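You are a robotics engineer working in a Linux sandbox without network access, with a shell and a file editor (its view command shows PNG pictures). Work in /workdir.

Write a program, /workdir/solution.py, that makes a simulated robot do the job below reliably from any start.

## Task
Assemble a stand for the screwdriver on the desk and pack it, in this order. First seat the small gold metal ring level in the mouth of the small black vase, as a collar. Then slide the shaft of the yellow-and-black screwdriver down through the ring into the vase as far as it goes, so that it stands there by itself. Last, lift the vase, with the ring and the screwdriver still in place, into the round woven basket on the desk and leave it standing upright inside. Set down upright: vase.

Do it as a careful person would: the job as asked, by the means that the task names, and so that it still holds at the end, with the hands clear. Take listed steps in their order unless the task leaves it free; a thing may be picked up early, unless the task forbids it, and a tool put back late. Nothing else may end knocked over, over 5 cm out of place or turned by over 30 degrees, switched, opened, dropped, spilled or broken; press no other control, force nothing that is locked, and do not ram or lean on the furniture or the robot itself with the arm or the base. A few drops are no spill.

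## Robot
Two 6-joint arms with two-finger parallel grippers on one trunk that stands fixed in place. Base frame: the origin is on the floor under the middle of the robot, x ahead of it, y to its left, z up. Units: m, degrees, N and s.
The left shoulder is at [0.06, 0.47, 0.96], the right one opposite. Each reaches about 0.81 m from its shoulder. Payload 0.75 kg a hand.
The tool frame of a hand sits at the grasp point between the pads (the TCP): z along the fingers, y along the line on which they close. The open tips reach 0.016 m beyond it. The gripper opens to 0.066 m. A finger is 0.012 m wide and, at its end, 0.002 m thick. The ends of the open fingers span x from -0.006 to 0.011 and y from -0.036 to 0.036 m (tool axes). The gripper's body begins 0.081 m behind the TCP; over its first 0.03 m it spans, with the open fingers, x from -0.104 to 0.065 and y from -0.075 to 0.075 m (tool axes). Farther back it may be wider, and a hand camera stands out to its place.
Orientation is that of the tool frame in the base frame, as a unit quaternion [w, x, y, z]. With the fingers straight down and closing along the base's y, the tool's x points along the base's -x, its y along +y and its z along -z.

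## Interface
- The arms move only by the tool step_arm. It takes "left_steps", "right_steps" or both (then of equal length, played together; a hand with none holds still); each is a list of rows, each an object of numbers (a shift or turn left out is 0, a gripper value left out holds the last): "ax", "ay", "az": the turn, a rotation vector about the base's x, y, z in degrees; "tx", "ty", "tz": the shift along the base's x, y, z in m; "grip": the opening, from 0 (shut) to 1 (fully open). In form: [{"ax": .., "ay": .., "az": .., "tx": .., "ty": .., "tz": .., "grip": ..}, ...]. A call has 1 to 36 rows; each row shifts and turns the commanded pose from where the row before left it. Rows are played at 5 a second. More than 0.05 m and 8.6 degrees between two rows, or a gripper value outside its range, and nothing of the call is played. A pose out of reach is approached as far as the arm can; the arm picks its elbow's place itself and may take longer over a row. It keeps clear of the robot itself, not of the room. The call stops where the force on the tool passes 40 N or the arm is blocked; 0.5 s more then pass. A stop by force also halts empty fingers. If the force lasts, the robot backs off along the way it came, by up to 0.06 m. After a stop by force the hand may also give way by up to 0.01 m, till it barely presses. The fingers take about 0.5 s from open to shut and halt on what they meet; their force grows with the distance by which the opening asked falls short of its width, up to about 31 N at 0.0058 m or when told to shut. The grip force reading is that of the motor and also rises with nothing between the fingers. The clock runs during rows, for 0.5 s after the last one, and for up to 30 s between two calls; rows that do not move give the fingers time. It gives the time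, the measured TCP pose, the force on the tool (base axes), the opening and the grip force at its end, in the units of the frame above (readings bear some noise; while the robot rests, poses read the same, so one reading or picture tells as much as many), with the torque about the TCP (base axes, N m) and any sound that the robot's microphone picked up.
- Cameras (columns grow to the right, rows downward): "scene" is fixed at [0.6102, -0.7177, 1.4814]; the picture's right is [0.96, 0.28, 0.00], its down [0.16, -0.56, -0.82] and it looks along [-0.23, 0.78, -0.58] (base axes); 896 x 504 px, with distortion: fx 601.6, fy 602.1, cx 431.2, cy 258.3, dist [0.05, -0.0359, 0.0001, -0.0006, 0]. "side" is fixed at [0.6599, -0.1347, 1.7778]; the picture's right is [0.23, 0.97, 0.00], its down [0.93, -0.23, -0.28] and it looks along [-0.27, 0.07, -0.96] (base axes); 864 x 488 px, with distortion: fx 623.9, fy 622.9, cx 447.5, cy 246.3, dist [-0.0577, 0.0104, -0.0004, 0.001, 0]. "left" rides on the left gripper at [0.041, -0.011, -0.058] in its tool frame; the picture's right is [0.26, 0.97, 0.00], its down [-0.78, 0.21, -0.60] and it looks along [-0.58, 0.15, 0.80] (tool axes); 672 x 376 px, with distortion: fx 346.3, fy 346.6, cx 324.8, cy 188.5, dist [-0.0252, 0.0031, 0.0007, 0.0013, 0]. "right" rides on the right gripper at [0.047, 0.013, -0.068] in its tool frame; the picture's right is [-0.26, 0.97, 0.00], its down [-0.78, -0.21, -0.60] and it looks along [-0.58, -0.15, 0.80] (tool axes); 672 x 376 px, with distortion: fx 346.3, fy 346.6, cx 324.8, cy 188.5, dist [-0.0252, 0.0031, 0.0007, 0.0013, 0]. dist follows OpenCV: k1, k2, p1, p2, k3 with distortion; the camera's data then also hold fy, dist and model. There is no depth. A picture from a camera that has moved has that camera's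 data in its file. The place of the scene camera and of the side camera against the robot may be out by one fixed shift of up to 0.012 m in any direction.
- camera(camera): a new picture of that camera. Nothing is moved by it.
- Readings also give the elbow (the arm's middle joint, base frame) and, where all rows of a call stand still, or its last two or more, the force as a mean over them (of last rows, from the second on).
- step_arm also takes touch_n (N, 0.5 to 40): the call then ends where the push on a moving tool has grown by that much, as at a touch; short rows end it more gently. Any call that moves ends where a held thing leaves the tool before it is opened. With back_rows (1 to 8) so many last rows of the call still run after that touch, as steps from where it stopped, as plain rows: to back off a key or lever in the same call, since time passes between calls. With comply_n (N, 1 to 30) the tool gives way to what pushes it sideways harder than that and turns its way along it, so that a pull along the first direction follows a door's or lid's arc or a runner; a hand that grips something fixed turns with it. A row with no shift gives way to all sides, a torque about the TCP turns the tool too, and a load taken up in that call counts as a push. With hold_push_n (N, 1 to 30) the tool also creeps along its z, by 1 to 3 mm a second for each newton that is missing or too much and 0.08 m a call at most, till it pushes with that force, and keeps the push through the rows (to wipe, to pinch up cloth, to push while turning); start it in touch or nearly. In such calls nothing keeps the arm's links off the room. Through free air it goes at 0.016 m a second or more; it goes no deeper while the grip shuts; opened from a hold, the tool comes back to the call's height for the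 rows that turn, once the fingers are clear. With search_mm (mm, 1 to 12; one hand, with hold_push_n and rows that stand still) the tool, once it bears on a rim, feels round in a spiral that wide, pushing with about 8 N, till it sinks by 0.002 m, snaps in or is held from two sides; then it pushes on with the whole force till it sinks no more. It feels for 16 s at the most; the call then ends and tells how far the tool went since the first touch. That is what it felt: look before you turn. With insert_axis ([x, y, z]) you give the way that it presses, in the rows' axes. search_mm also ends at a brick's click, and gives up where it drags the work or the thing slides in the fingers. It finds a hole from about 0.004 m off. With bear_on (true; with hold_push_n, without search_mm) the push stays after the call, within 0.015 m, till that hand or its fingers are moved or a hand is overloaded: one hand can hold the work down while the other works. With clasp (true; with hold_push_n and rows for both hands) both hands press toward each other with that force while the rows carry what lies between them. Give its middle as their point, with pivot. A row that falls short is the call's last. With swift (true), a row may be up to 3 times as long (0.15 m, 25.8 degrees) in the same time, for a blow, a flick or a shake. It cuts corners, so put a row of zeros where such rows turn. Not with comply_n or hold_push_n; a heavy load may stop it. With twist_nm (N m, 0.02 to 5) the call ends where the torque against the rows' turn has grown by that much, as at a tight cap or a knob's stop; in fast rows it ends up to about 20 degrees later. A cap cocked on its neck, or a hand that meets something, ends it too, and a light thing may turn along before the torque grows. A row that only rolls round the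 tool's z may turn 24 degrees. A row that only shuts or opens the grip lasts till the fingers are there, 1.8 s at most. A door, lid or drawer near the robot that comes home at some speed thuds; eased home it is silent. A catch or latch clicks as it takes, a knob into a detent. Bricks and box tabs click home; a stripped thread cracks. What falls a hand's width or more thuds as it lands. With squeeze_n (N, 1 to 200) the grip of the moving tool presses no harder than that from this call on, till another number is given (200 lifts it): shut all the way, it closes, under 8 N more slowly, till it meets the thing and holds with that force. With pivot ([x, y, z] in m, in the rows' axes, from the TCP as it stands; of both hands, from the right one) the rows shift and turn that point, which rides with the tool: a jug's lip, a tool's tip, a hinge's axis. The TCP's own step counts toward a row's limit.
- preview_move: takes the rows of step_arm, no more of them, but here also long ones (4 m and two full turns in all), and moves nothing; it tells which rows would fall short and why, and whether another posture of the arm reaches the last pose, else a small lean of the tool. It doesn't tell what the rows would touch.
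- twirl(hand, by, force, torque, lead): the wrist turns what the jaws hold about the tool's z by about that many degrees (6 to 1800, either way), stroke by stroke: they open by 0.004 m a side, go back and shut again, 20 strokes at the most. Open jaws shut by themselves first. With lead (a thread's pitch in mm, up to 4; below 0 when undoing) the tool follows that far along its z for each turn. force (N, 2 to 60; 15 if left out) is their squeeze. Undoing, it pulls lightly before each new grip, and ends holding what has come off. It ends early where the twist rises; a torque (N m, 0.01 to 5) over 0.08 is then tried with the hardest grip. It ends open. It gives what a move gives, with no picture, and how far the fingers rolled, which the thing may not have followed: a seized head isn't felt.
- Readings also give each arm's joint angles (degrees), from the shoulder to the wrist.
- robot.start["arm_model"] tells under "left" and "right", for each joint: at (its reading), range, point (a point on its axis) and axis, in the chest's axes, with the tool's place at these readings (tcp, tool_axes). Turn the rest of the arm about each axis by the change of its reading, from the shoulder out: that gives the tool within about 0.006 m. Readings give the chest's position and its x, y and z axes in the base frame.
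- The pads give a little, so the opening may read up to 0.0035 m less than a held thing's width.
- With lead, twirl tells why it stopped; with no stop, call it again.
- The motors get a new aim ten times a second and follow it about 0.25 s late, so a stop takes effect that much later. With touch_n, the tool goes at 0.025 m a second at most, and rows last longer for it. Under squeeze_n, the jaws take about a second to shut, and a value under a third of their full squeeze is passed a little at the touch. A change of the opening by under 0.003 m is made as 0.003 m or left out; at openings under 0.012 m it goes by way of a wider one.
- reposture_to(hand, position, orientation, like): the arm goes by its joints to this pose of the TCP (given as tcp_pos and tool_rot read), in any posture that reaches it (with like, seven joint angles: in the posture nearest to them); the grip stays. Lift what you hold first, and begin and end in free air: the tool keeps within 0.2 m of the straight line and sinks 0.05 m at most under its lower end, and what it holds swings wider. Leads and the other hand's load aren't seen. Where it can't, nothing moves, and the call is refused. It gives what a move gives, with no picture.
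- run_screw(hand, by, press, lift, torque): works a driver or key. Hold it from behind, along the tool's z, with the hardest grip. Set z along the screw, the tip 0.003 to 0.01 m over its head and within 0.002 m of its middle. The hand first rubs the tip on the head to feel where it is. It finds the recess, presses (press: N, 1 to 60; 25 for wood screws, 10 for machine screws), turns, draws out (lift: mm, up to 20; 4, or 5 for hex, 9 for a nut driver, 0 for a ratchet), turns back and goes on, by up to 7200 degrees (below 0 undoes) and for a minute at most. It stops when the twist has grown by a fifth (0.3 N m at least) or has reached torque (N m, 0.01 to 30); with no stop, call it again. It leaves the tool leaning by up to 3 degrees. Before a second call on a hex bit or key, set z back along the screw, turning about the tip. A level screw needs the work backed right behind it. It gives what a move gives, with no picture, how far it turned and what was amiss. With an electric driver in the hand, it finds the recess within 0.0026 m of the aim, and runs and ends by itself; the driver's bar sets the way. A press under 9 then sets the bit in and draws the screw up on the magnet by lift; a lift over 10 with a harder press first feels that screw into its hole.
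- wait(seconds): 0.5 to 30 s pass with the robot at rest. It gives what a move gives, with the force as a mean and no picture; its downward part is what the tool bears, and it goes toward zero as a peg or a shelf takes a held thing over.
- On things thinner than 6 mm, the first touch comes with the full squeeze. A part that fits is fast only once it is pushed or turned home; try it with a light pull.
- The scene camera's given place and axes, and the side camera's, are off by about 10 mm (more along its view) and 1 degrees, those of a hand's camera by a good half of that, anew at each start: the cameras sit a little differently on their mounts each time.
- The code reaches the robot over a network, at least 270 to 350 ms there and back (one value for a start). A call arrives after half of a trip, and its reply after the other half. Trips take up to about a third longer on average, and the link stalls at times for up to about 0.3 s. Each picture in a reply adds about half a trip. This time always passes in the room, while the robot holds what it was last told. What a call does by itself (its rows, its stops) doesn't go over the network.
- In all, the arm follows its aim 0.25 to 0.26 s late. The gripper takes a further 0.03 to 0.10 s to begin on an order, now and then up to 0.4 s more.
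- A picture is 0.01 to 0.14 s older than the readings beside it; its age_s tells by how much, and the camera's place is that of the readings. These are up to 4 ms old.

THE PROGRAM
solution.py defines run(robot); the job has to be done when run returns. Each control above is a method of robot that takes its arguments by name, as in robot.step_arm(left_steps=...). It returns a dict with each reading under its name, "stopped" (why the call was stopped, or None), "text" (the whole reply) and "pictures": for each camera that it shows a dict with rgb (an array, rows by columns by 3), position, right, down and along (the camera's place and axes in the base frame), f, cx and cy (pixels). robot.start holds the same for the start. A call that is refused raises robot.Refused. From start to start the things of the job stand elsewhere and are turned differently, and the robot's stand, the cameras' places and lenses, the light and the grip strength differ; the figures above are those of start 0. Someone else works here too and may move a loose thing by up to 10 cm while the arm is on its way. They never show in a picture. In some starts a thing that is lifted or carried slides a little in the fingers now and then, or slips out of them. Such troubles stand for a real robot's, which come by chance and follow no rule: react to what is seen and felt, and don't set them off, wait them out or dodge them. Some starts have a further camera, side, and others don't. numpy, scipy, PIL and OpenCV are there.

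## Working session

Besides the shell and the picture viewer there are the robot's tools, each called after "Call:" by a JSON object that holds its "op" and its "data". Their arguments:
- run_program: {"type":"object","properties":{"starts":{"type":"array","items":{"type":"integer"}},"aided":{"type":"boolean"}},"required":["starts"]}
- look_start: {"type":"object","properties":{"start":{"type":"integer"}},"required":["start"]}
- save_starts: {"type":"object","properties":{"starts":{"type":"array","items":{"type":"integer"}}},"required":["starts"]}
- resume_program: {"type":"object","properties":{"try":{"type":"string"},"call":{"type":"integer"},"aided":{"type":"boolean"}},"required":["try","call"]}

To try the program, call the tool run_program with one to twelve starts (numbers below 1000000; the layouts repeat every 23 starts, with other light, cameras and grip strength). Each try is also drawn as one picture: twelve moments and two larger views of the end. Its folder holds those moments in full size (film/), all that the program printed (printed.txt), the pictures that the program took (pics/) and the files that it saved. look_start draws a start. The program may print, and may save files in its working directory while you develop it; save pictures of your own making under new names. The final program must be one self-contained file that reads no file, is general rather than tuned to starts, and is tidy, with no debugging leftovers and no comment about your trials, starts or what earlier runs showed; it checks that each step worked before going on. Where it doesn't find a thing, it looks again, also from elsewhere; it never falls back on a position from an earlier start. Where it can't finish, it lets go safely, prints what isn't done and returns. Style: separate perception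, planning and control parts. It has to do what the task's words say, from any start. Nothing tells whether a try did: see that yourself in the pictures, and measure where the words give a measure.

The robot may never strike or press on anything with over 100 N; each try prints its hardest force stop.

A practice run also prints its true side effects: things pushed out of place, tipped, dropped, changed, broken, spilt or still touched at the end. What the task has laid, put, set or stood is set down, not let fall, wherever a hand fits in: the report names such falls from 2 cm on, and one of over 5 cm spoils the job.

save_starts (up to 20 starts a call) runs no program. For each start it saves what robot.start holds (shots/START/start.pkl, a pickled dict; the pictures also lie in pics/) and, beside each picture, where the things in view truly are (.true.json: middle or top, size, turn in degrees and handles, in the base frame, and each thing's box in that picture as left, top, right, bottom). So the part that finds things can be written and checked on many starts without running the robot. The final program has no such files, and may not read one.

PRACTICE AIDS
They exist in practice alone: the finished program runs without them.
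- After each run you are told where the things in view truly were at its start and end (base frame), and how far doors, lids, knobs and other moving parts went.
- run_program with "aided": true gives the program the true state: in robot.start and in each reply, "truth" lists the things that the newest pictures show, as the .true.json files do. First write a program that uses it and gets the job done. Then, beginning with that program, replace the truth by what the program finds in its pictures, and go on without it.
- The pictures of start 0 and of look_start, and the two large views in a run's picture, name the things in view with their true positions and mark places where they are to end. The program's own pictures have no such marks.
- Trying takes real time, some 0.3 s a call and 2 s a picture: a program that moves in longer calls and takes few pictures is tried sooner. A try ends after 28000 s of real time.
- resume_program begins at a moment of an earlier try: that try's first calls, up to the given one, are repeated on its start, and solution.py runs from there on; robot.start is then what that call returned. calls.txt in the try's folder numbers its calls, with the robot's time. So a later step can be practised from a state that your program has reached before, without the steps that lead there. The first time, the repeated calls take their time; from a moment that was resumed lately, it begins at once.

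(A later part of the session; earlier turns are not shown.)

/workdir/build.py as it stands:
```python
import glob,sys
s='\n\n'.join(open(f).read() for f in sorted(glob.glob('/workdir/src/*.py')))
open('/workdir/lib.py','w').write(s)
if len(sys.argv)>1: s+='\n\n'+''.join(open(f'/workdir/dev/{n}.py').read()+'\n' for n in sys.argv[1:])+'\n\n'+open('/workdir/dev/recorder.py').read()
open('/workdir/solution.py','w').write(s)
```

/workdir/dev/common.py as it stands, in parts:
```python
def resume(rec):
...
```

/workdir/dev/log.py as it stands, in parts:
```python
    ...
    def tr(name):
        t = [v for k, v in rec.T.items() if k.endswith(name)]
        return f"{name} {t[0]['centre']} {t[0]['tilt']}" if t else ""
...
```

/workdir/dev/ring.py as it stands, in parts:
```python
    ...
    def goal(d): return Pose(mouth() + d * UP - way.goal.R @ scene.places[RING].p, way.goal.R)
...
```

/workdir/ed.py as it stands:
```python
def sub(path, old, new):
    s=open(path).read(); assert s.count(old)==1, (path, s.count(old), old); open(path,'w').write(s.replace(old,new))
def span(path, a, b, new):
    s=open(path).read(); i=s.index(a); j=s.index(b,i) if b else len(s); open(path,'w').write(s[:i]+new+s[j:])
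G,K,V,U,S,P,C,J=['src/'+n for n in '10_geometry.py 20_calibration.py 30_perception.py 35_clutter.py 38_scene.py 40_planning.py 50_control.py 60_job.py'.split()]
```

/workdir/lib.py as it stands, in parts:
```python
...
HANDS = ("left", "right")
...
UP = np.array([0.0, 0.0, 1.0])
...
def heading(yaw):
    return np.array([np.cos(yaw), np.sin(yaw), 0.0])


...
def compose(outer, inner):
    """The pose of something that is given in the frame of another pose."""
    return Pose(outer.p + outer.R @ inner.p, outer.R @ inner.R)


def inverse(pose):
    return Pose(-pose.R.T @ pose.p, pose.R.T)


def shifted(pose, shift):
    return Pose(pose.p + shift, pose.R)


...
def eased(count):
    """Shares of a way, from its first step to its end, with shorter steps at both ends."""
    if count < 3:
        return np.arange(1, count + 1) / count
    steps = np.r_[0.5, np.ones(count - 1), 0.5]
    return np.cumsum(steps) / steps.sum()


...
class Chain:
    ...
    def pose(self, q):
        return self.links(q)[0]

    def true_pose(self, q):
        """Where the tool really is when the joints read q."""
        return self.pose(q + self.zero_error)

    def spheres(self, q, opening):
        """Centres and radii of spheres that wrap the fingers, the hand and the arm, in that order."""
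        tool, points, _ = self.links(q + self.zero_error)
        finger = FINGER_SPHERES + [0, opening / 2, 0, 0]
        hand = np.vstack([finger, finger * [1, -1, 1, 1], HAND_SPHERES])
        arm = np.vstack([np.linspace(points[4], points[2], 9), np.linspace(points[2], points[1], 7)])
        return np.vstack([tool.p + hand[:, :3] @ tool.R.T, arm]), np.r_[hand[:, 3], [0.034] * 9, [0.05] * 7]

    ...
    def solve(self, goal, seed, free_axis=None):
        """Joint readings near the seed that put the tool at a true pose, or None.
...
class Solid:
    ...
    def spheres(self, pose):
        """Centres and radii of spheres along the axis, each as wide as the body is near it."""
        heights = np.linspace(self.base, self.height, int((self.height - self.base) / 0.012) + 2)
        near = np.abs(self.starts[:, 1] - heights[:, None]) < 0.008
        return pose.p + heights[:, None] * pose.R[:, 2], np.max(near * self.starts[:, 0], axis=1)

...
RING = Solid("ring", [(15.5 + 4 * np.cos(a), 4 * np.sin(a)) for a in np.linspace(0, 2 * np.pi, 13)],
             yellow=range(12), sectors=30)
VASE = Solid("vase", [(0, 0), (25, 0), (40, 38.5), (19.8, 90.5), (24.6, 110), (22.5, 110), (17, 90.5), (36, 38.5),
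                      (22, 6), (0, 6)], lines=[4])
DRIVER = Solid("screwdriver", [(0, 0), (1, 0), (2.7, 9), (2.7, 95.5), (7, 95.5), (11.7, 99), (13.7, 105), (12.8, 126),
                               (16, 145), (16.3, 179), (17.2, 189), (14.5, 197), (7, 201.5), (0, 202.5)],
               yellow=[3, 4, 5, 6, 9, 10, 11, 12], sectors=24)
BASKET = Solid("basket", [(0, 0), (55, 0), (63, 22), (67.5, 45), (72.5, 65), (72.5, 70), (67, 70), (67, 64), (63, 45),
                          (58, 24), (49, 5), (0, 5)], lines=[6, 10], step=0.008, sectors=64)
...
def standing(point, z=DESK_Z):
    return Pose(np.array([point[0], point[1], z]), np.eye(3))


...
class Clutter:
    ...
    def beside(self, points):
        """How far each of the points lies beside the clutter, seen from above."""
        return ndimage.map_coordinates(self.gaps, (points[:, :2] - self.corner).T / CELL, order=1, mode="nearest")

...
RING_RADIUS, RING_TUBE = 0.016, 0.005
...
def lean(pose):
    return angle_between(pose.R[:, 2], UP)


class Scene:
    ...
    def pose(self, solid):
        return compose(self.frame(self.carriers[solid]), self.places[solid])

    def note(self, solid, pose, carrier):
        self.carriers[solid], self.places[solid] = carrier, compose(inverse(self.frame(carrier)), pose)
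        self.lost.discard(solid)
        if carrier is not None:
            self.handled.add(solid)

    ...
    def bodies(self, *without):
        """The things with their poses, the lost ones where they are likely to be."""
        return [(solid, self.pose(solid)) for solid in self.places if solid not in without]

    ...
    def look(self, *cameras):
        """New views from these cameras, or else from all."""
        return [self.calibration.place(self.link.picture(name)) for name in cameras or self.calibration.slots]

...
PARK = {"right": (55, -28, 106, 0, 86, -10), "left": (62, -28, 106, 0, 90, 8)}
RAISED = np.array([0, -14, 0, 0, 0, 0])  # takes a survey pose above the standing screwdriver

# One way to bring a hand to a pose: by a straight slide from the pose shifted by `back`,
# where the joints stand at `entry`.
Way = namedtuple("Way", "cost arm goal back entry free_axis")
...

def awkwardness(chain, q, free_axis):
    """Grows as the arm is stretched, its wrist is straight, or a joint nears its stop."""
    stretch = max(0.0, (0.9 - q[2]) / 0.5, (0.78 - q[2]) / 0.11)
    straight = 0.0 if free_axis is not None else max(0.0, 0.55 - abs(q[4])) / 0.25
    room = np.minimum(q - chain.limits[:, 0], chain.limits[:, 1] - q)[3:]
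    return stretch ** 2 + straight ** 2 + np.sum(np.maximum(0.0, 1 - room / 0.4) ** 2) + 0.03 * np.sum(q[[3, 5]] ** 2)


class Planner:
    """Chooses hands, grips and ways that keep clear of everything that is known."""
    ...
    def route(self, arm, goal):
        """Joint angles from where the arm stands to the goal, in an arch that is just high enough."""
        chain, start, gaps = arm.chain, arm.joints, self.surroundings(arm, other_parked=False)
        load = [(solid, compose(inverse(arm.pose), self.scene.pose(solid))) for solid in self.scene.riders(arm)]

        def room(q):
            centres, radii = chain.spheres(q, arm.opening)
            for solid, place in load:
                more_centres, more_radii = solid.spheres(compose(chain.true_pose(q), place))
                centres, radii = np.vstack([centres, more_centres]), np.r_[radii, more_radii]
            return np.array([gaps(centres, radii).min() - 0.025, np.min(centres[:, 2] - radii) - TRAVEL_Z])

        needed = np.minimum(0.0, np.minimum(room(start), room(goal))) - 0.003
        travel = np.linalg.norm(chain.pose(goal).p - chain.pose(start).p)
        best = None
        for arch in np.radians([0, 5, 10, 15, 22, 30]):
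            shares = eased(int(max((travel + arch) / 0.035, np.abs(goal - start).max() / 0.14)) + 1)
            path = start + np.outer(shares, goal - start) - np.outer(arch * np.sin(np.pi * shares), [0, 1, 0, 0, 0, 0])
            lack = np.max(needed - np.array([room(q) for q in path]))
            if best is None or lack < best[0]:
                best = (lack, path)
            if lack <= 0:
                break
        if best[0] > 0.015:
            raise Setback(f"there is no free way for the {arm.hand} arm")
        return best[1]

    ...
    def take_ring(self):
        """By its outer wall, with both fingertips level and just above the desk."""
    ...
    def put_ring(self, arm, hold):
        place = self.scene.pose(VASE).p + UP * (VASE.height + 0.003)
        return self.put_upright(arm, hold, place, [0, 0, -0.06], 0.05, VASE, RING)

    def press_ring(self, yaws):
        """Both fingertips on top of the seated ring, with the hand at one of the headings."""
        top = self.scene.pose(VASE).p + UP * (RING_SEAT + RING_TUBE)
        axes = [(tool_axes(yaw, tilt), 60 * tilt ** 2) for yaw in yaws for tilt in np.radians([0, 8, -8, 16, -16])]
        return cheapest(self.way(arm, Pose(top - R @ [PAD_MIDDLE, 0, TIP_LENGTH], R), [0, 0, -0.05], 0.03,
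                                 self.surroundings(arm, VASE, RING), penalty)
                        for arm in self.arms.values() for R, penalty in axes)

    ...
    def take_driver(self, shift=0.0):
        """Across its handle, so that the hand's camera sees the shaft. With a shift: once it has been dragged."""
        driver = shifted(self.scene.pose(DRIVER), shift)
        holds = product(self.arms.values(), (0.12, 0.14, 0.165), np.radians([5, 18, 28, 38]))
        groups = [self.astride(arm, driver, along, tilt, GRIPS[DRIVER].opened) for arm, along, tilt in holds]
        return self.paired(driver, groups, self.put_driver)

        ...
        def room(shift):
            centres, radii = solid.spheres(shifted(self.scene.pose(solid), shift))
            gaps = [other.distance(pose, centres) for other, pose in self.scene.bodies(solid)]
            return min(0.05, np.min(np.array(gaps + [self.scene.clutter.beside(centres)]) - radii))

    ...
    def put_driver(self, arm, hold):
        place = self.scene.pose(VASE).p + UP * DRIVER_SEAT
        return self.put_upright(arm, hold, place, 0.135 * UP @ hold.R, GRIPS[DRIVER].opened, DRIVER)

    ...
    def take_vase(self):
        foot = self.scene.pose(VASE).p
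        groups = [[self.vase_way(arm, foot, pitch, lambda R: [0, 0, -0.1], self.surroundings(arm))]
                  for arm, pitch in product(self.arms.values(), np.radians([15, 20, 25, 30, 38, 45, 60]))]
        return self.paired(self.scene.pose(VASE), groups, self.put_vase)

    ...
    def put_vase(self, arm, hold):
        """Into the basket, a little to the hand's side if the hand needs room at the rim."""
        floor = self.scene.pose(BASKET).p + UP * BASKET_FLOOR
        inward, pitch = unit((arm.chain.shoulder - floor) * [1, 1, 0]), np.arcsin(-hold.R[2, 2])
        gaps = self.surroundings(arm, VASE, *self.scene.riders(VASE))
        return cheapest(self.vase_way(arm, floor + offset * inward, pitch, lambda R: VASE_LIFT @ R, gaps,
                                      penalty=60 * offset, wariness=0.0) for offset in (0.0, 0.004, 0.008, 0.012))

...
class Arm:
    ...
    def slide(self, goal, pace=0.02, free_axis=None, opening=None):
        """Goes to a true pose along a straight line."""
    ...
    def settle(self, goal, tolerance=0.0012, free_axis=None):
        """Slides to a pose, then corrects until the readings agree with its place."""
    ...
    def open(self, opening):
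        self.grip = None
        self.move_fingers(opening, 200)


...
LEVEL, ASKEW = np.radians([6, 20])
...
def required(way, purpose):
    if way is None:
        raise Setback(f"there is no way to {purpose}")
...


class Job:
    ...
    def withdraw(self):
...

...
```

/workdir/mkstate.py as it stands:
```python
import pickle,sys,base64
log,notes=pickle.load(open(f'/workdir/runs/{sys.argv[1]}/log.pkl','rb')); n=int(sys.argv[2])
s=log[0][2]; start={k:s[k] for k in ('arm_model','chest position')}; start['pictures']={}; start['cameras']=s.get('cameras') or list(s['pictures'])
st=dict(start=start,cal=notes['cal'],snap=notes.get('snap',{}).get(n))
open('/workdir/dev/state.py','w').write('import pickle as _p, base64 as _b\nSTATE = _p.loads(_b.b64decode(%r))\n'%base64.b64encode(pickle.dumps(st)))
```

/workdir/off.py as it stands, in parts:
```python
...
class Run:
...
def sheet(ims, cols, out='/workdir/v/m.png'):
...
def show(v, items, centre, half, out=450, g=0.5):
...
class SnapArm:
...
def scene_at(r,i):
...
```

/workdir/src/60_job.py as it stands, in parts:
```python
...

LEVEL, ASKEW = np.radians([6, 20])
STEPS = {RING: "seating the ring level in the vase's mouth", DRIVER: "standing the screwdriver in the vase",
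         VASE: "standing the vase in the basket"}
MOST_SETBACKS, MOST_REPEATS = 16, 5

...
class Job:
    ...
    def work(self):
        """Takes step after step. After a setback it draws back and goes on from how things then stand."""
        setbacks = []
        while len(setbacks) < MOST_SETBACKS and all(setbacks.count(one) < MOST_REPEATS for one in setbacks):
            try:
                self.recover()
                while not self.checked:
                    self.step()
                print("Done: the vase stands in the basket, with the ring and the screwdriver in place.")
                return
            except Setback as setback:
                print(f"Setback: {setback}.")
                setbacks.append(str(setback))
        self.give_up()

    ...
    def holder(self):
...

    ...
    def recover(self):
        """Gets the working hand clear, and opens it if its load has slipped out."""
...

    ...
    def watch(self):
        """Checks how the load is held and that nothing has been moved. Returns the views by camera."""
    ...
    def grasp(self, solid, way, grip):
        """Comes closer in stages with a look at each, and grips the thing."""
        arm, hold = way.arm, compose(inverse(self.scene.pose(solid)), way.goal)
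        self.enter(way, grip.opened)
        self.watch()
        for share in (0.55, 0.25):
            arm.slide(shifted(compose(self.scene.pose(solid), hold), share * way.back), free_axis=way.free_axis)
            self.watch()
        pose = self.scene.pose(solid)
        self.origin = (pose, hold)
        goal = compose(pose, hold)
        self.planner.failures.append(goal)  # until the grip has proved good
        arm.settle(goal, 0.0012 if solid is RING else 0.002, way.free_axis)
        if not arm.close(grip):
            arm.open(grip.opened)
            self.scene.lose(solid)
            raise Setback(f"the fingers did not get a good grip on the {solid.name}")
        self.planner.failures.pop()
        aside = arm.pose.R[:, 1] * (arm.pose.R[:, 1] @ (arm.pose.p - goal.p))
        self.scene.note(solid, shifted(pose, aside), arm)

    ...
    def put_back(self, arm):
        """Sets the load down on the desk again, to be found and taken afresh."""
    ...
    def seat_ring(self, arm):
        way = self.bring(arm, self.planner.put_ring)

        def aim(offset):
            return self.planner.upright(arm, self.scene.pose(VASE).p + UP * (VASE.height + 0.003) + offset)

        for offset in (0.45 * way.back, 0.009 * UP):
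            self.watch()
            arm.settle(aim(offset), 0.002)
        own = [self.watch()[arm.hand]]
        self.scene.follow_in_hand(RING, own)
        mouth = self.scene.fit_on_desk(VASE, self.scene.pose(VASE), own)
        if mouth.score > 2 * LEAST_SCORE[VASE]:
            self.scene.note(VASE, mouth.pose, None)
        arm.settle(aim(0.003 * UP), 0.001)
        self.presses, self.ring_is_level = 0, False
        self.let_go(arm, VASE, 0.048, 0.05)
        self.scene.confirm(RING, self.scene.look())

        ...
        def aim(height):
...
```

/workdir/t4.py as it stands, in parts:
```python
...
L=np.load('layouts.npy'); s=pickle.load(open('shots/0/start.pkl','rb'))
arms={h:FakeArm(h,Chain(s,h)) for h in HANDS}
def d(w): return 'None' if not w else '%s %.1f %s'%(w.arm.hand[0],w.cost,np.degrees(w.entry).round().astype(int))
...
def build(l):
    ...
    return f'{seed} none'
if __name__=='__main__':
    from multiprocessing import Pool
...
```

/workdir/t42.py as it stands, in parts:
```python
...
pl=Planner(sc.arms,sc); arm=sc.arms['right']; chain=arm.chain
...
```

```bash
cd /workdir && cat > e1.py <<'E'
from ed import *
sub(P,'''RAISED = np.array([0, -14, 0, 0, 0, 0])  # takes a survey pose above the standing screwdriver
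''','''RAISED = np.array([0, -14, 0, 0, 0, 0])  # takes a survey pose above the standing screwdriver
# How far the middle of a route may leave the straight line: sideways about the arm's foot, and upward.
DETOURS = [(bow, -arch, 0, 0, 0, 0) for bow in (0, -8, 8, -16, 16) for arch in (0, 5, 10, 15, 22, 30)]
''')
sub(P,'in an arch that is just high enough.','by the first detour that leaves enough room.')
sub(P,'''        for arch in np.radians([0, 5, 10, 15, 22, 30]):
            shares = eased(int(max((travel + arch) / 0.035, np.abs(goal - start).max() / 0.14)) + 1)
            path = start + np.outer(shares, goal - start) - np.outer(arch * np.sin(np.pi * shares), [0, 1, 0, 0, 0, 0])
            lack = np.max(needed - np.array([room(q) for q in path]))
            if best is None or lack < best[0]:
''','''        for detour in np.radians(DETOURS):
            shares = eased(int(max((travel + np.linalg.norm(detour)) / 0.035, np.abs(goal - start).max() / 0.14)) + 1)
            path = start + np.outer(shares, goal - start) + np.outer(np.sin(np.pi * shares), detour)
            lack = np.max(needed - np.array([room(q) for q in path]))
            if best is None or lack < best[0]:
''')
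E
python3 e1.py; python3 build.py; cat > t43.py <<'E'
from t4 import *
import lib
from off import SnapArm
def sim(seed):
    rng=np.random.default_rng(seed); l=L[seed%23]; sc=build(l); tag=''
    if seed>=23:
        s=[VASE,DRIVER,RING,DRIVER,BASKET,DRIVER,VASE][seed%7]
        for k in range(300):
            sc=build(l); dv=rng.uniform(.03,.1)*heading(rng.uniform(0,6.28)); p=shifted(sc.pose(s),dv); c,r=s.spheres(p)
            if s is BASKET: c=c[-1:]; r=r[-1:]
            ok=np.min(sc.clutter.beside(c)-r)>.012 and np.min(c[:,0]-r*.7)>l[0]-.06
            for o,q in sc.bodies(s):
                c2,r2=o.spheres(q); ok&=np.min(np.linalg.norm(c[:,None,:2]-c2[:,:2],axis=2)-r[:,None]-r2)>.012
            if ok: sc.note(s,p,None); tag=f'{s.name[:4]}{dv[:2].round(2)}'; break
    A={h:SnapArm(h,arms[h].chain,np.radians(PARK[h])) for h in HANDS}; pl=Planner(A,sc); out=[]
    full=list(lib.DETOURS)
    def go(name,arm,q):
        res=[]
        for fam in(full[:6],full):
            lib.DETOURS[:]=fam
            try:
                path=pl.route(arm,q); mid=len(path)//2; d=path-(arm.joints+np.outer(eased(len(path)),q-arm.joints)); d=np.degrees(d[mid][:2]).round().astype(int); res.append(d)
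            except Setback: res.append(None)
        if res[0] is None or res[1] is None or res[1][0]!=0: out.append(f'{name}-{arm.hand[0]}:{res[0]}->{res[1]}')
        arm.joints=q
    def park(arm): go('park',arm,np.radians(PARK[arm.hand]))
    def enter(name,w):
        for a in A.values():
            if a is not w.arm and np.abs(a.joints-np.radians(PARK[a.hand])).max()>.1: park(a)
        go(name,w.arm,w.entry)
    def hold(s,w):
        sc.carriers[s]=w.arm; sc.places[s]=compose(inverse(w.goal),sc.pose.__func__(sc,s) if 0 else P)
    try:
        P=sc.pose(RING); w=pl.take_ring(); enter('ring',w); hold(RING,w); w.arm.opening=.041
        w=pl.put_ring(w.arm,inverse(sc.places[RING])); enter('seat',w); v=sc.pose(VASE).p; sc.note(RING,standing(v,.911),VASE)
        w=pl.press_ring(np.arange(0,6.28,np.pi/6)); enter('press',w); park(w.arm); w.arm.opening=.066
        P=sc.pose(DRIVER); w=pl.take_driver(); enter('drv',w); hold(DRIVER,w); w.arm.opening=.031
        w=pl.put_driver(w.arm,inverse(sc.places[DRIVER])); enter('stand',w); sc.note(DRIVER,standing(v,.814),VASE)
        w.arm.opening=.06; w.arm.joints=w.arm.chain.solve(shifted(w.goal,-.07*w.goal.R[:,2]),w.entry)
        P=sc.pose(VASE); w=pl.take_vase(); enter('vase',w); hold(VASE,w)
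        w=pl.put_vase(w.arm,inverse(sc.places[VASE])); sc.note(VASE,standing(sc.pose(BASKET).p,.806),BASKET)
        w.arm.joints=w.arm.chain.solve(shifted(w.goal,-.09*w.goal.R[:,2]),w.entry,UP); park(w.arm)
    except (AttributeError,TypeError) as e: out.append('NOPLAN '+str(e)[:40])
    return f'{seed} {tag} '+' '.join(out) if out else None
if __name__=='__main__':
    from multiprocessing import Pool
    R=Pool(2).map(sim,range(int(sys.argv[1]),int(sys.argv[2])),1); print(len(R)); print('\n'.join(filter(None,R)))
E
time timeout 570 python3 t43.py 0 60
```

```text
multiprocessing.pool.RemoteTraceback: 
"""
Traceback (most recent call last):
  File "/workdir/t43.py", line 34, in sim
    P=sc.pose(RING); w=pl.take_ring(); enter('ring',w); hold(RING,w); w.arm.opening=.041
                                       ~~~~~^^^^^^^^^^
  File "/workdir/t43.py", line 30, in enter
    go(name,w.arm,w.entry)
    ~~^^^^^^^^^^^^^^^^^^^^
  File "/workdir/t43.py", line 22, in go
    path=pl.route(arm,q); mid=len(path)//2; d=path-(arm.joints+np.outer(eased(len(path)),q-arm.joints)); d=np.degrees(d[mid][:2]).round().astype(int); res.append(d)
                                              ~~~~^^~~~~~~~~~~~~~~~~~~~~~~~~~~~~~~~~~~~~~~~~~~~~~~~~~~~
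ValueError: operands could not be broadcast together with shapes (13,6) (14,6) 
"""

The above exception was the direct cause of the following exception:

Traceback (most recent call last):
  File "/workdir/t43.py", line 47, in <module>
    R=Pool(2).map(sim,range(int(sys.argv[1]),int(sys.argv[2])),1); print(len(R)); print('\n'.join(filter(None,R)))
ValueError: operands could not be broadcast together with shapes (13,6) (14,6) 

real	0m45.433s
user	1m28.147s
sys	0m0.414s
```

```bash
cd /workdir && sed -i 's/eased(len(path)),q/eased(len(path)-1 if len(path)>2 else len(path)),q/' t43.py && time timeout 570 python3 t43.py 0 140
```

```text
140
133 vase[-0.03 -0.08] NOPLAN 'NoneType' object has no attribute 'arm'
real	4m28.829s
user	8m49.260s
sys	0m0.889s
```

```bash
cd /workdir && python3 - <<'E'
s=open('t43.py').read()
s=s.replace("    full=list(lib.DETOURS)\n","""    full=list(FULL); bias={id(arms[h].chain):rng.uniform(0,2) for h in HANDS}; W=rng.normal(size=6)*.15
    lib.awkwardness=lambda c,q,f: AWK(c,q,f)+bias[id(c)]+np.sin(q*1.5)@W+.5
""").replace("def sim(seed):","FULL=list(lib.DETOURS); AWK=lib.awkwardness\ndef sim(seed):")
open('t43.py','w').write(s)
E
cat >> t42.py <<'E'
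p=pl.route(arm,w.entry); print(len(p)); print(np.array([chain.true_pose(q).p for q in p]).round(3)[::2])
E
python3 t42.py | tail -14; time timeout 540 python3 t43.py 0 200
```

```text
0.88 [0.308 0.146 1.3  ] tip [0.375 0.194 1.156] gap 0.031 26 arm 0.051 vase 0.245 low 0.910
1.0 [0.317 0.175 1.116] tip [0.321 0.179 0.95 ] gap 0.036 58 arm 0.064 vase 0.043 low 0.910
21
[[0.368 0.009 0.942]
 [0.352 0.064 0.951]
 [0.34  0.116 0.981]
 [0.336 0.157 1.028]
 [0.339 0.184 1.082]
 [0.349 0.196 1.132]
 [0.361 0.198 1.168]
 [0.369 0.193 1.182]
 [0.366 0.186 1.173]
 [0.346 0.18  1.145]
 [0.317 0.175 1.116]]
200
10  stand-r:None->[-16   0]
25 bask[0.04 0.  ] stand-r:None->[-16   0]
30 ring[-0.04  0.02] vase-l:[  0 -30]->[  8 -15]
32 bask[-0.03  0.01] stand-r:None->[-16   0]
37 ring[-0.04 -0.07] vase-l:[  0 -30]->[  8 -10]
68 scre[-0.04 -0.01] stand-r:None->[-8 -5]
73 scre[ 0.05 -0.  ] stand-r:[0 0]->[-8  0]
86 ring[0.03 0.07] stand-r:None->[-8  0]
100 ring[-0.07 -0.05] stand-r:None->[-16   0]
133 vase[-0.03 -0.08] NOPLAN 'NoneType' object has no attribute 'arm'
142 ring[0.02 0.02] vase-l:[  0 -30]->[  8 -30]
165 bask[ 0.07 -0.  ] stand-r:None->[-8  0]
real	8m5.892s
user	16m2.033s
sys	0m1.302s
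```

```bash
cd /workdir && cat > e1.py <<'E'
from ed import *
sub(J,'LEVEL, ASKEW = np.radians([6, 20])','LEVEL, ASKEW, ON_EDGE = np.radians([6, 20, 45])')
sub(J,'MOST_SETBACKS, MOST_REPEATS = 16, 5','MOST_SETBACKS, MOST_REPEATS = 18, 6\nPATIENCE = 3  # after so many like setbacks the load is set down and taken in another way')
sub(J,'''                self.recover()
                while not self.checked:''','''                self.recover()
                if self.holder() and setbacks.count(setbacks[-1]) == PATIENCE:
                    self.planner.failures.append(compose(*self.origin))
                    self.put_back(self.holder())
                while not self.checked:''')
span(J,'''        own = [self.watch()[arm.hand]]
''','''        arm.settle(aim(0.003 * UP), 0.001)''','''        self.watch()
''')
E
cat ed.py; python3 e1.py; grep -n "def seat_ring" -A48 src/60_job.py
```

```text
def sub(path, old, new):
    s=open(path).read(); assert s.count(old)==1, (path, s.count(old), old); open(path,'w').write(s.replace(old,new))
def span(path, a, b, new):
    s=open(path).read(); i=s.index(a); j=s.index(b,i) if b else len(s); open(path,'w').write(s[:i]+new+s[j:])
G,K,V,U,S,P,C,J=['src/'+n for n in '10_geometry.py 20_calibration.py 30_perception.py 35_clutter.py 38_scene.py 40_planning.py 50_control.py 60_job.py'.split()]
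266:    def seat_ring(self, arm):
267-        way = self.bring(arm, self.planner.put_ring)
268-
269-        def aim(offset):
270-            return self.planner.upright(arm, self.scene.pose(VASE).p + UP * (VASE.height + 0.003) + offset)
271-
272-        for offset in (0.45 * way.back, 0.009 * UP):
273-            self.watch()
274-            arm.settle(aim(offset), 0.002)
275-        self.watch()
276-        arm.settle(aim(0.003 * UP), 0.001)
277-        self.presses, self.ring_is_level = 0, False
278-        self.let_go(arm, VASE, 0.048, 0.05)
279-        self.scene.confirm(RING, self.scene.look())
280-
281-    def level_ring(self):
282-        """Presses the ring home with both fingertips, one of them following its high side down."""
283-        ring = self.scene.pose(RING)
284-        tilt = lean(ring)
285-        across = np.arctan2(ring.R[1, 2], ring.R[0, 2]) + np.pi / 2
286-        yaws = across + np.arange(0, 2 * np.pi, np.pi if tilt > LEVEL else np.pi / 6)
287-        way = required(self.planner.press_ring(yaws), "press the ring home")
288-        arm, hold = way.arm, compose(inverse(self.scene.pose(VASE)), way.goal)
289-        self.enter(way, 2 * RING_RADIUS * np.cos(tilt) - 0.002)
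290-        self.watch()
291-
292-        def aim(height):
293-            return shifted(compose(self.scene.pose(VASE), hold), height * UP)
294-
295-        arm.settle(aim(RING_RADIUS * np.sin(tilt) + 0.005))
296-        for angle in np.arange(tilt - 0.25, 0.15, -0.25):
297-            arm.slide(aim(RING_RADIUS * np.sin(angle)), pace=0.002, opening=2 * RING_RADIUS * np.cos(angle) - 0.002)
298-        arm.slide(aim(-0.005), pace=0.002, opening=2 * RING_RADIUS - 0.003)
299-        self.withdraw()
300-        self.presses += 1
301-        close_up = self.scene.look(arm.hand)
302-        self.park(arm)
303-        self.scene.confirm(RING, close_up + self.scene.look())
304-        if lean(self.scene.pose(RING)) > LEVEL * (1 + self.presses) / 2:
305-            raise Setback("the ring is not level yet")
306-        self.ring_is_level = True
307-
308-    def stand_driver(self, arm):
309-        self.bring(arm, self.planner.put_driver)
310-        ring = self.scene.fit_at_home(RING, list(self.watch().values()))
311-        if ring.score < LEAST_SCORE[RING] or lean(ring.pose) > ASKEW:
312-            self.ring_is_level = False
313-            self.scene.lose(RING)
314-            raise Setback("the ring no longer sits level in the vase")
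```

```bash
cd /workdir && cat > e1.py <<'E'
from ed import *
span(J,'    def level_ring(self):','        close_up = self.scene.look(arm.hand)','''    def tip_ring(self, arm, top, low_side):
        """Sweeps the shut fingertips over the vase's mouth, from the ring's low side to its high side."""
        for height in (RING_RADIUS + 0.005, 0.003):
            arm.settle(shifted(top, 0.014 * low_side + height * UP), 0.002)
        arm.slide(shifted(top, -RING_RADIUS * low_side + 0.003 * UP), pace=0.003)

    def press_ring(self, arm, top, tilt):
        """Presses the ring home with both fingertips, one of them following its high side down."""
        arm.settle(shifted(top, (RING_RADIUS * np.sin(tilt) + 0.005) * UP))
        for angle in np.arange(tilt - 0.25, 0.15, -0.25):
            arm.slide(shifted(top, RING_RADIUS * np.sin(angle) * UP), pace=0.002, opening=ring_span(angle))
        arm.slide(shifted(top, -0.005 * UP), pace=0.002, opening=ring_span(0.0) - 0.001)
        self.presses += 1

    def level_ring(self):
        """Presses the ring home, or tips it over if it stands on edge, and looks how it then lies."""
        ring = self.scene.pose(RING)
        tilt, low_side = lean(ring), np.arctan2(ring.R[1, 2], ring.R[0, 2])
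        yaws = low_side + np.pi / 2 + np.arange(0, 2 * np.pi, np.pi if tilt > LEVEL else np.pi / 6)
        way = required(self.planner.press_ring(yaws), "press the ring home")
        arm, hold = way.arm, compose(inverse(self.scene.pose(VASE)), way.goal)
        self.enter(way, 0.0 if tilt > ON_EDGE else ring_span(tilt))
        self.watch()
        top = compose(self.scene.pose(VASE), hold)
        if tilt > ON_EDGE:
            self.tip_ring(arm, top, heading(low_side))
        else:
            self.press_ring(arm, top, tilt)
        self.withdraw()
''')
sub(J,'''        if lean(self.scene.pose(RING)) > LEVEL * (1 + self.presses) / 2:''','''        if not self.presses or lean(self.scene.pose(RING)) > LEVEL * (1 + self.presses) / 2:''')
sub(P,'''def awkwardness(''','''def ring_span(tilt):
    """The opening at which both fingertips come down on a ring that leans by the tilt."""
    return 2 * RING_RADIUS * np.cos(tilt) - 0.002


def awkwardness(''')
E
python3 e1.py; cat > dev/lev.py <<'E'
def main(rec):
    job = resume(rec)
    for k in range(4):
        try:
            job.level_ring()
            print("level", tr(rec, "ring"), est(job, RING), tr(rec, "vase")); break
        except Setback as s:
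            print(s, tr(rec, "ring"), est(job, RING), tr(rec, "vase")); job.recover()
E
python3 mkstate.py 040_start96 93; python3 build.py state common lev; sed -n 88,96p runs/040_start96/calls.txt | cut -c1-100
```

```text
88 154.0 s step_arm
89 155.8 s step_arm
90 156.5 s camera
91 157.0 s camera
92 157.5 s camera
93 158.0 s camera
94 161.6 s step_arm
95 161.9 s camera
96 162.4 s camera
```

Call:
{"op": "resume_program", "data": {"try": "040_start96", "call": 93, "aided": true}}

```text
start 96: the program ran to its end; ended at 245 s after 67 calls; force stops 0; side effects: none; picture: runs/041_start96/film.png
truly, at the start (base frame, m): throwing ring middle [0.35, 0.06, 0.805], turned 0.0 degrees; clay vase middle [0.32, 0.18, 0.855], turned 0.0 degrees; cross screwdriver middle [0.48, -0.02, 0.815], turned 0.0 degrees; coiled basket middle [0.379, -0.135, 0.835], turned -174.0 degrees; clay hen middle [0.33, 0.34, 0.848], turned -90.0 degrees; display turntable switch middle [0.436, 0.16, 0.846], turned to -0.0 degrees (shut 0.0, open 36.0); voice fader middle [0.352, -0.27, 0.85], slid to 0.0 (shut 0.0, open 0.064); display turntable plate middle [0.56, 0.23, 0.841], turned to 0.0 degrees (shut 0.0, open 360.0); display turntable middle [0.54, 0.23, 0.817], turned -90.0 degrees; voice bass knob middle [0.46, -0.27, 0.85], turned to 130.0 degrees (shut 0.0, open 260.0); keys fader middle [0.352, -0.326, 0.85], slid to 0.0 (shut 0.0, open 0.064); voice treble knob middle [0.512, -0.27, 0.85], turned to 130.0 degrees (shut 0.0, open 260.0); keys bass knob middle [0.46, -0.326, 0.85], turned to 130.0 degrees (shut 0.0, open 260.0); tape fader middle [0.352, -0.382, 0.85], slid to 0.0 (shut 0.0, open 0.064); voice gain knob middle [0.564, -0.27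, 0.85], turned to 0.0 degrees (shut 0.0, open 260.0); keys treble knob middle [0.512, -0.326, 0.85], turned to 130.0 degrees (shut 0.0, open 260.0)
truly, at the end (base frame, m): throwing ring middle [0.319, 0.18, 0.909], turned 98.0 degrees; clay vase middle [0.32, 0.18, 0.855], turned 0.0 degrees; cross screwdriver middle [0.48, -0.02, 0.815], turned 0.0 degrees; coiled basket middle [0.379, -0.135, 0.835], turned -174.0 degrees; voice fader middle [0.352, -0.27, 0.85], slid to 0.0 (shut 0.0, open 0.064); keys fader middle [0.352, -0.326, 0.85], slid to 0.0 (shut 0.0, open 0.064); tape fader middle [0.352, -0.382, 0.85], slid to 0.0 (shut 0.0, open 0.064); clay hen middle [0.33, 0.34, 0.848], turned -90.0 degrees; main fader middle [0.352, -0.438, 0.85], slid to 0.0 (shut 0.0, open 0.064); voice bass knob middle [0.46, -0.27, 0.85], turned to 130.0 degrees (shut 0.0, open 260.0); keys bass knob middle [0.46, -0.326, 0.85], turned to 130.0 degrees (shut 0.0, open 260.0); display turntable switch middle [0.436, 0.16, 0.846], turned to -0.0 degrees (shut 0.0, open 36.0); tape bass knob middle [0.46, -0.382, 0.85], turned to 130.0 degrees (shut 0.0, open 260.0); record button middle [0.36, -0.495, 0.844], slid to -0.0 (shut 0.0, open 0.003); sound mixer middle [0.46, -0.38, 0.946], turned -90.0 degrees; voice treble knob middle [0.512, -0.27, 0.85], turned to 130.0 degrees (shut 0.0, open 260.0)
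truly, parts that move: display turntable switch turns from 0 (shut) to 36 (open) degrees: -0 at the start, -0 to -0 on the way, -0 at the end; voice fader slides from 0 (shut) to 64 (open) mm: 0 at the start, 0 to 0 on the way, 0 at the end; display turntable plate turns from 0 (shut) to 360 (open) degrees: 0 at the start, 0 to 0 on the way, 0 at the end; voice bass knob turns from 0 (shut) to 260 (open) degrees: 130 at the start, 130 to 130 on the way, 130 at the end; keys fader slides from 0 (shut) to 64 (open) mm: 0 at the start, 0 to 0 on the way, 0 at the end; voice treble knob turns from 0 (shut) to 260 (open) degrees: 130 at the start, 130 to 130 on the way, 130 at the end; keys bass knob turns from 0 (shut) to 260 (open) degrees: 130 at the start, 130 to 130 on the way, 130 at the end; tape fader slides from 0 (shut) to 64 (open) mm: 0 at the start, 0 to 0 on the way, 0 at the end
the ring is not level yet ring [0.319, 0.18, 0.909] tilt 107 ring [0.3174 0.1795 0.9104] 71 vase [0.32, 0.18, 0.855] tilt 0
the ring is not level yet ring [0.319, 0.18, 0.909] tilt 121 ring [0.3181 0.181  0.9106] 53 vase [0.32, 0.18, 0.855] tilt 0
the ring is not level yet ring [0.319, 0.18, 0.909] tilt 122 ring [0.3173 0.1783 0.9102] 54 vase [0.32, 0.18, 0.855] tilt 0
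the ring is not level yet ring [0.319, 0.18, 0.909] tilt 124 ring [0.3168 0.1781 0.9101] 54 vase [0.32, 0.18, 0.855] tilt 0
```

```bash
cd /workdir && python3 tl.py 041_start96 0 70 left ring vase | cut -c1-150; cat > t40.py <<'E'
from off import *
r=Run('041_start96')
ims=[]
for i in sorted(r.notes['snap']):
    pass
for v in r.views:
    if v.name in('left',):
        sc=scene_at(r,min(v.i+5,len(r.log)-1) if 0 else v.i)
        P=sc.pose(RING); print(v.i,P.R[:,2].round(2),sc.pose(VASE).p,[ (k,t[k]) for n,t in v.T.items() if n.endswith('ring') for k in t if k not in('box','name','size')])
        ims.append(show(v,[(VASE,sc.pose(VASE)),(RING,sc.pose(RING))],np.array([.32,.18,.905]),.045,out=330))
sheet(ims,4)
E
python3 t40.py | cut -c1-260
```

```text
0 star 0 t158 [0.3316 0.1703 0.9822] w0.0478 F [ 1 -1 -8]   ring[0.321,0.18,0.909]72 vase[0.32,0.18,0.855]0
1 repo 0 t159 [0.3319 0.17   0.9827] w0.0478 F [-3  2 -3]   
2 repo 0 t160 [0.3316 0.1698 0.9827] w0.0478 F [-2  1 -3]   
3 step 11 t164 [0.3243 0.1721 0.9823] w0.0000 F [ 8 -8 -1]   
8 step 3 t167 [0.3317 0.1707 0.9545] w0.0000 F [ 1 -4  7]   
9 step 2 t168 [0.3304 0.1721 0.9356] w0.0000 F [ 3 -2  6]   
10 step 12 t172 [0.3039 0.1821 0.9356] w0.0000 F [ 12 -12   1]   ring[0.301,0.186,0.911]103 vase[0.31,0.183,0.859]10
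11 step 5 t174 [0.3254 0.1729 0.9801] w0.0000 F [-11  12  -6]   ring[0.319,0.18,0.909]107 vase[0.32,0.18,0.855]0
13 step 11 t177 [0.1714 0.2526 1.118 ] w0.0660 F [ 7 -9  8]   
18 step 12 t183 [0.3174 0.1778 0.9823] w0.0000 F [-10  11  -4]   
23 step 3 t187 [0.3303 0.1707 0.9535] w0.0000 F [-1 -1  5]   
24 step 2 t188 [0.3309 0.1705 0.936 ] w0.0000 F [1 0 5]   
25 step 13 t192 [0.3027 0.1836 0.9379] w0.0000 F [ 10 -12   2]   ring[0.304,0.187,0.911]116 vase[0.312,0.184,0.859]9
26 step 5 t194 [0.3167 0.1776 0.9802] w0.0000 F [-12  12  -6]   ring[0.322,0.18,0.91]120 vase[0.321,0.18,0.856]2
27   look ring[0.319,0.176,0.91]121 vase[0.32,0.178,0.856]2
28 step 12 t198 [0.1716 0.2526 1.1185] w0.0655 F [  7 -10   8]   ring[0.319,0.18,0.909]121 vase[0.32,0.18,0.855]0
33 step 11 t203 [0.3159 0.1785 0.9821] w0.0000 F [-11  10  -3]   
38 step 3 t207 [0.3313 0.1705 0.9547] w0.0000 F [-1  0  5]   
39 step 2 t208 [0.3314 0.1731 0.9515] w0.0000 F [ 2 -2  4]   
40 step 2 t210 [0.3313 0.1732 0.937 ] w0.0000 F [ 4 -2  6]   
41 step 2 t211 [0.3291 0.1725 0.9338] w0.0000 F [ 1 -1  6]   
42 step 2 t212 [0.3296 0.1729 0.9338] w0.0000 F [-5  6 -1]   
43 step 2 t213 [0.3304 0.1725 0.9343] w0.0000 F [-7  7 -4]   
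44 step 12 t217 [0.3056 0.1801 0.9395] w0.0000 F [ 12 -13   2]   ring[0.31,0.182,0.911]126 vase[0.315,0.181,0.857]5
45 step 5 t218 [0.3161 0.1787 0.9802] w0.0000 F [-4  3 -9]   ring[0.319,0.18,0.909]122 vase[0.32,0.18,0.855]0
47 step 11 t222 [0.1728 0.2516 1.1194] w0.0658 F [  6 -10   8]   
52 step 11 t228 [0.3169 0.1783 0.9807] w0.0000 F [-11  12  -4]   
57 step 3 t232 [0.3311 0.1708 0.9568] w0.0000 F [-1 -2  8]   
58 step 2 t233 [0.331  0.1731 0.9526] w0.0000 F [ 2 -3  7]   
59 step 2 t234 [0.3312 0.1737 0.9353] w0.0000 F [ 4 -2  6]   
60 step 13 t238 [0.3025 0.1813 0.9365] w0.0000 F [ 12 -13   2]   ring[0.307,0.183,0.911]128 vase[0.314,0.181,0.858]6
61 step 5 t239 [0.3178 0.1774 0.9818] w0.0000 F [-5  4 -9]   ring[0.318,0.179,0.909]124 vase[0.319,0.179,0.856]1
62   look ring[0.319,0.181,0.909]124 vase[0.32,0.18,0.855]0
63 step 11 t243 [0.1715 0.2532 1.1204] w0.0660 F [ 6 -9  8]   ring[0.319,0.18,0.909]124 vase[0.32,0.18,0.855]0
6 [ 0.86 -0.4   0.32] [0.3267 0.1745 0.8007] [('centre', [0.321, 0.18, 0.909]), ('yaw', 51.0), ('tilt', 72), ('foot_top_z', [0.875, 0.943])]
12 [ 0.86 -0.4   0.32] [0.3191 0.1797 0.8006] [('centre', [0.319, 0.18, 0.909]), ('yaw', 86.0), ('tilt', 107), ('foot_top_z', [0.875, 0.942])]
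16 [ 0.86 -0.4   0.32] [0.3191 0.1797 0.8006] [('centre', [0.319, 0.18, 0.909]), ('yaw', 86.0), ('tilt', 107), ('foot_top_z', [0.875, 0.942])]
21 [ 0.84 -0.44  0.32] [0.3191 0.1797 0.8006] [('centre', [0.319, 0.18, 0.909]), ('yaw', 86.0), ('tilt', 107), ('foot_top_z', [0.875, 0.942])]
27 [ 0.84 -0.44  0.32] [0.3187 0.1797 0.8005] [('centre', [0.319, 0.176, 0.91]), ('yaw', 97.0), ('tilt', 121), ('foot_top_z', [0.878, 0.942])]
31 [ 0.84 -0.44  0.32] [0.3187 0.1797 0.8005] [('centre', [0.319, 0.18, 0.909]), ('yaw', 97.0), ('tilt', 121), ('foot_top_z', [0.877, 0.941])]
36 [ 0.76 -0.26  0.6 ] [0.3187 0.1797 0.8005] [('centre', [0.319, 0.18, 0.909]), ('yaw', 97.0), ('tilt', 121), ('foot_top_z', [0.877, 0.941])]
46 [ 0.76 -0.26  0.6 ] [0.3187 0.1795 0.8004] [('centre', [0.319, 0.18, 0.909]), ('yaw', 97.0), ('tilt', 122), ('foot_top_z', [0.877, 0.941])]
50 [ 0.76 -0.26  0.6 ] [0.3187 0.1795 0.8004] [('centre', [0.319, 0.18, 0.909]), ('yaw', 97.0), ('tilt', 122), ('foot_top_z', [0.877, 0.941])]
55 [ 0.76 -0.26  0.59] [0.3187 0.1795 0.8004] [('centre', [0.319, 0.18, 0.909]), ('yaw', 97.0), ('tilt', 122), ('foot_top_z', [0.877, 0.941])]
62 [ 0.76 -0.26  0.59] [0.3187 0.1795 0.8004] [('centre', [0.319, 0.181, 0.909]), ('yaw', 98.0), ('tilt', 124), ('foot_top_z', [0.878, 0.941])]
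66 [ 0.76 -0.26  0.59] [0.3187 0.1795 0.8004] [('centre', [0.319, 0.18, 0.909]), ('yaw', 98.0), ('tilt', 124), ('foot_top_z', [0.878, 0.941])]
```

View /workdir/v/m.png

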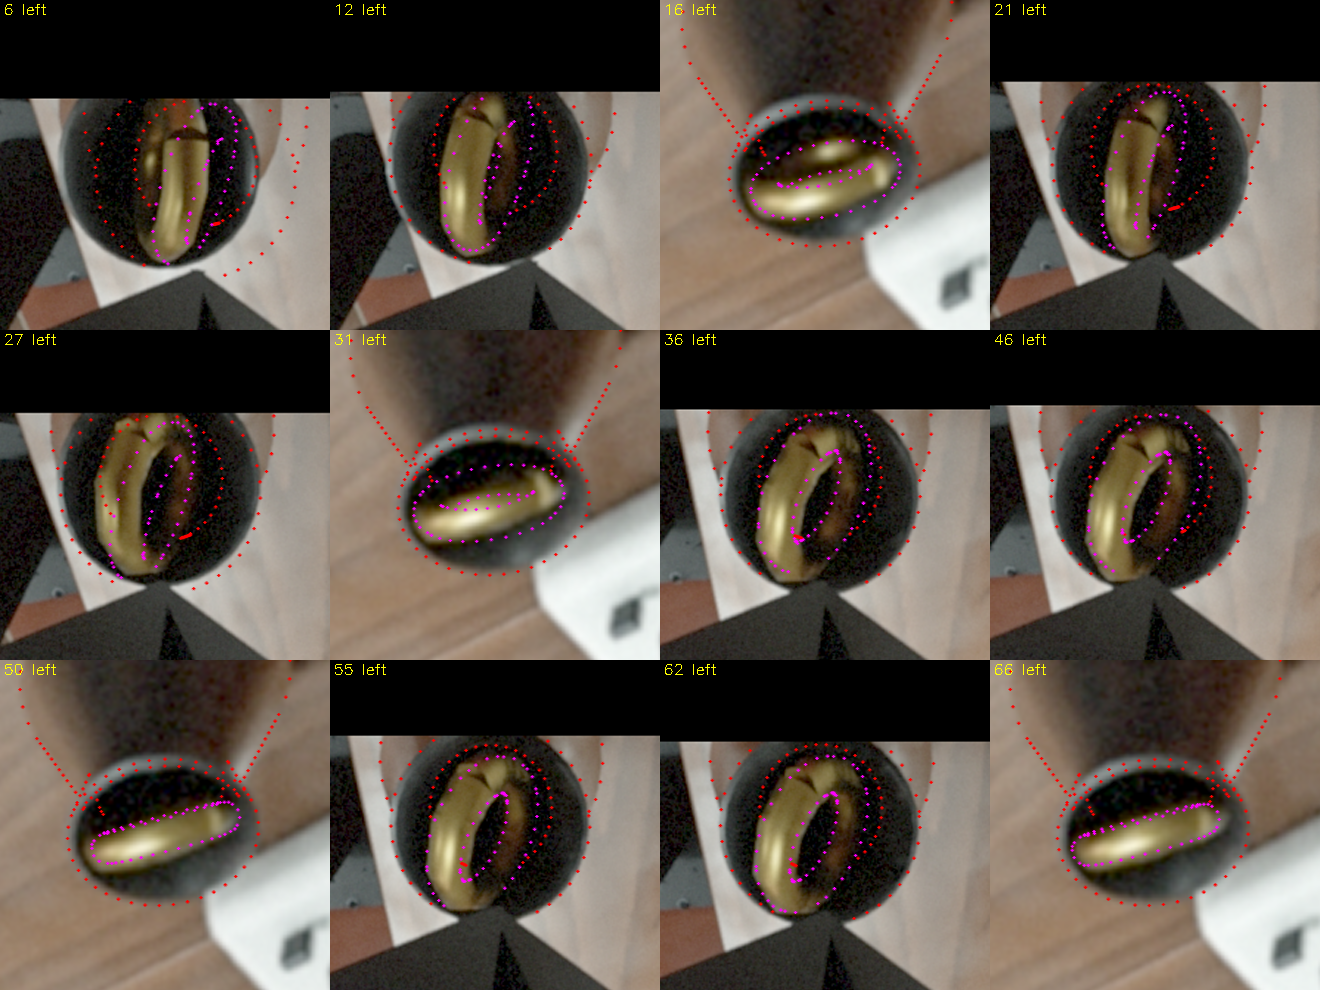

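```bash
cd /workdir && sed -i 's/np.radians(\[6, 20, 45\])/np.radians([6, 20, 62])/' src/60_job.py && python3 mkstate.py 041_start96 67; python3 build.py state common lev; tail -3 runs/041_start96/calls.txt; head -2 runs/041_start96/calls.txt
```

```text
158 243.8 s camera
159 244.3 s camera
160 244.8 s camera
1 0.9 s reposture_to
2 2.0 s reposture_to
```

Call:
{"op": "resume_program", "data": {"try": "041_start96", "call": 160, "aided": true}}

```text
start 96: the program ran to its end; ended at 349 s after 78 calls; force stops 0; side effects: none; picture: runs/042_start96/film.png
truly, at the start (base frame, m): throwing ring middle [0.35, 0.06, 0.805], turned 0.0 degrees; clay vase middle [0.32, 0.18, 0.855], turned 0.0 degrees; cross screwdriver middle [0.48, -0.02, 0.815], turned 0.0 degrees; coiled basket middle [0.379, -0.135, 0.835], turned -174.0 degrees; clay hen middle [0.33, 0.34, 0.848], turned -90.0 degrees; display turntable switch middle [0.436, 0.16, 0.846], turned to -0.0 degrees (shut 0.0, open 36.0); voice fader middle [0.352, -0.27, 0.85], slid to 0.0 (shut 0.0, open 0.064); display turntable plate middle [0.56, 0.23, 0.841], turned to 0.0 degrees (shut 0.0, open 360.0); display turntable middle [0.54, 0.23, 0.817], turned -90.0 degrees; voice bass knob middle [0.46, -0.27, 0.85], turned to 130.0 degrees (shut 0.0, open 260.0); keys fader middle [0.352, -0.326, 0.85], slid to 0.0 (shut 0.0, open 0.064); voice treble knob middle [0.512, -0.27, 0.85], turned to 130.0 degrees (shut 0.0, open 260.0); keys bass knob middle [0.46, -0.326, 0.85], turned to 130.0 degrees (shut 0.0, open 260.0); tape fader middle [0.352, -0.382, 0.85], slid to 0.0 (shut 0.0, open 0.064); voice gain knob middle [0.564, -0.27, 0.85], turned to 0.0 degrees (shut 0.0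, open 260.0); keys treble knob middle [0.512, -0.326, 0.85], turned to 130.0 degrees (shut 0.0, open 260.0)
truly, at the end (base frame, m): throwing ring middle [0.319, 0.18, 0.909], turned 93.0 degrees; clay vase middle [0.32, 0.18, 0.855], turned 0.0 degrees; cross screwdriver middle [0.48, -0.02, 0.815], turned 0.0 degrees; coiled basket middle [0.379, -0.135, 0.835], turned -174.0 degrees; voice fader middle [0.352, -0.27, 0.85], slid to 0.0 (shut 0.0, open 0.064); keys fader middle [0.352, -0.326, 0.85], slid to 0.0 (shut 0.0, open 0.064); tape fader middle [0.352, -0.382, 0.85], slid to 0.0 (shut 0.0, open 0.064); clay hen middle [0.33, 0.34, 0.848], turned -90.0 degrees; main fader middle [0.352, -0.438, 0.85], slid to 0.0 (shut 0.0, open 0.064); voice bass knob middle [0.46, -0.27, 0.85], turned to 130.0 degrees (shut 0.0, open 260.0); keys bass knob middle [0.46, -0.326, 0.85], turned to 130.0 degrees (shut 0.0, open 260.0); display turntable switch middle [0.436, 0.16, 0.846], turned to -0.0 degrees (shut 0.0, open 36.0); tape bass knob middle [0.46, -0.382, 0.85], turned to 130.0 degrees (shut 0.0, open 260.0); record button middle [0.36, -0.495, 0.844], slid to -0.0 (shut 0.0, open 0.003); voice treble knob middle [0.512, -0.27, 0.85], turned to 130.0 degrees (shut 0.0, open 260.0); sound mixer middle [0.46, -0.38, 0.946], turned -90.0 degrees
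truly, parts that move: display turntable switch turns from 0 (shut) to 36 (open) degrees: -0 at the start, -0 to -0 on the way, -0 at the end; voice fader slides from 0 (shut) to 64 (open) mm: 0 at the start, 0 to 0 on the way, 0 at the end; display turntable plate turns from 0 (shut) to 360 (open) degrees: 0 at the start, 0 to 0 on the way, 0 at the end; voice bass knob turns from 0 (shut) to 260 (open) degrees: 130 at the start, 130 to 130 on the way, 130 at the end; keys fader slides from 0 (shut) to 64 (open) mm: 0 at the start, 0 to 0 on the way, 0 at the end; voice treble knob turns from 0 (shut) to 260 (open) degrees: 130 at the start, 130 to 130 on the way, 130 at the end; keys bass knob turns from 0 (shut) to 260 (open) degrees: 130 at the start, 130 to 130 on the way, 130 at the end; tape fader slides from 0 (shut) to 64 (open) mm: 0 at the start, 0 to 0 on the way, 0 at the end
the ring is not level yet ring [0.319, 0.18, 0.909] tilt 119 ring [0.3175 0.1785 0.9103] 55 vase [0.32, 0.18, 0.855] tilt 0
the ring is not level yet ring [0.319, 0.18, 0.909] tilt 119 ring [0.3178 0.1786 0.9102] 55 vase [0.32, 0.18, 0.855] tilt 0
the ring is not level yet ring [0.319, 0.18, 0.909] tilt 117 ring [0.3167 0.1781 0.9105] 59 vase [0.32, 0.18, 0.855] tilt 0
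the ring is not level yet ring [0.319, 0.18, 0.909] tilt 116 ring [0.3175 0.1792 0.9101] 61 vase [0.32, 0.18, 0.855] tilt 0
```

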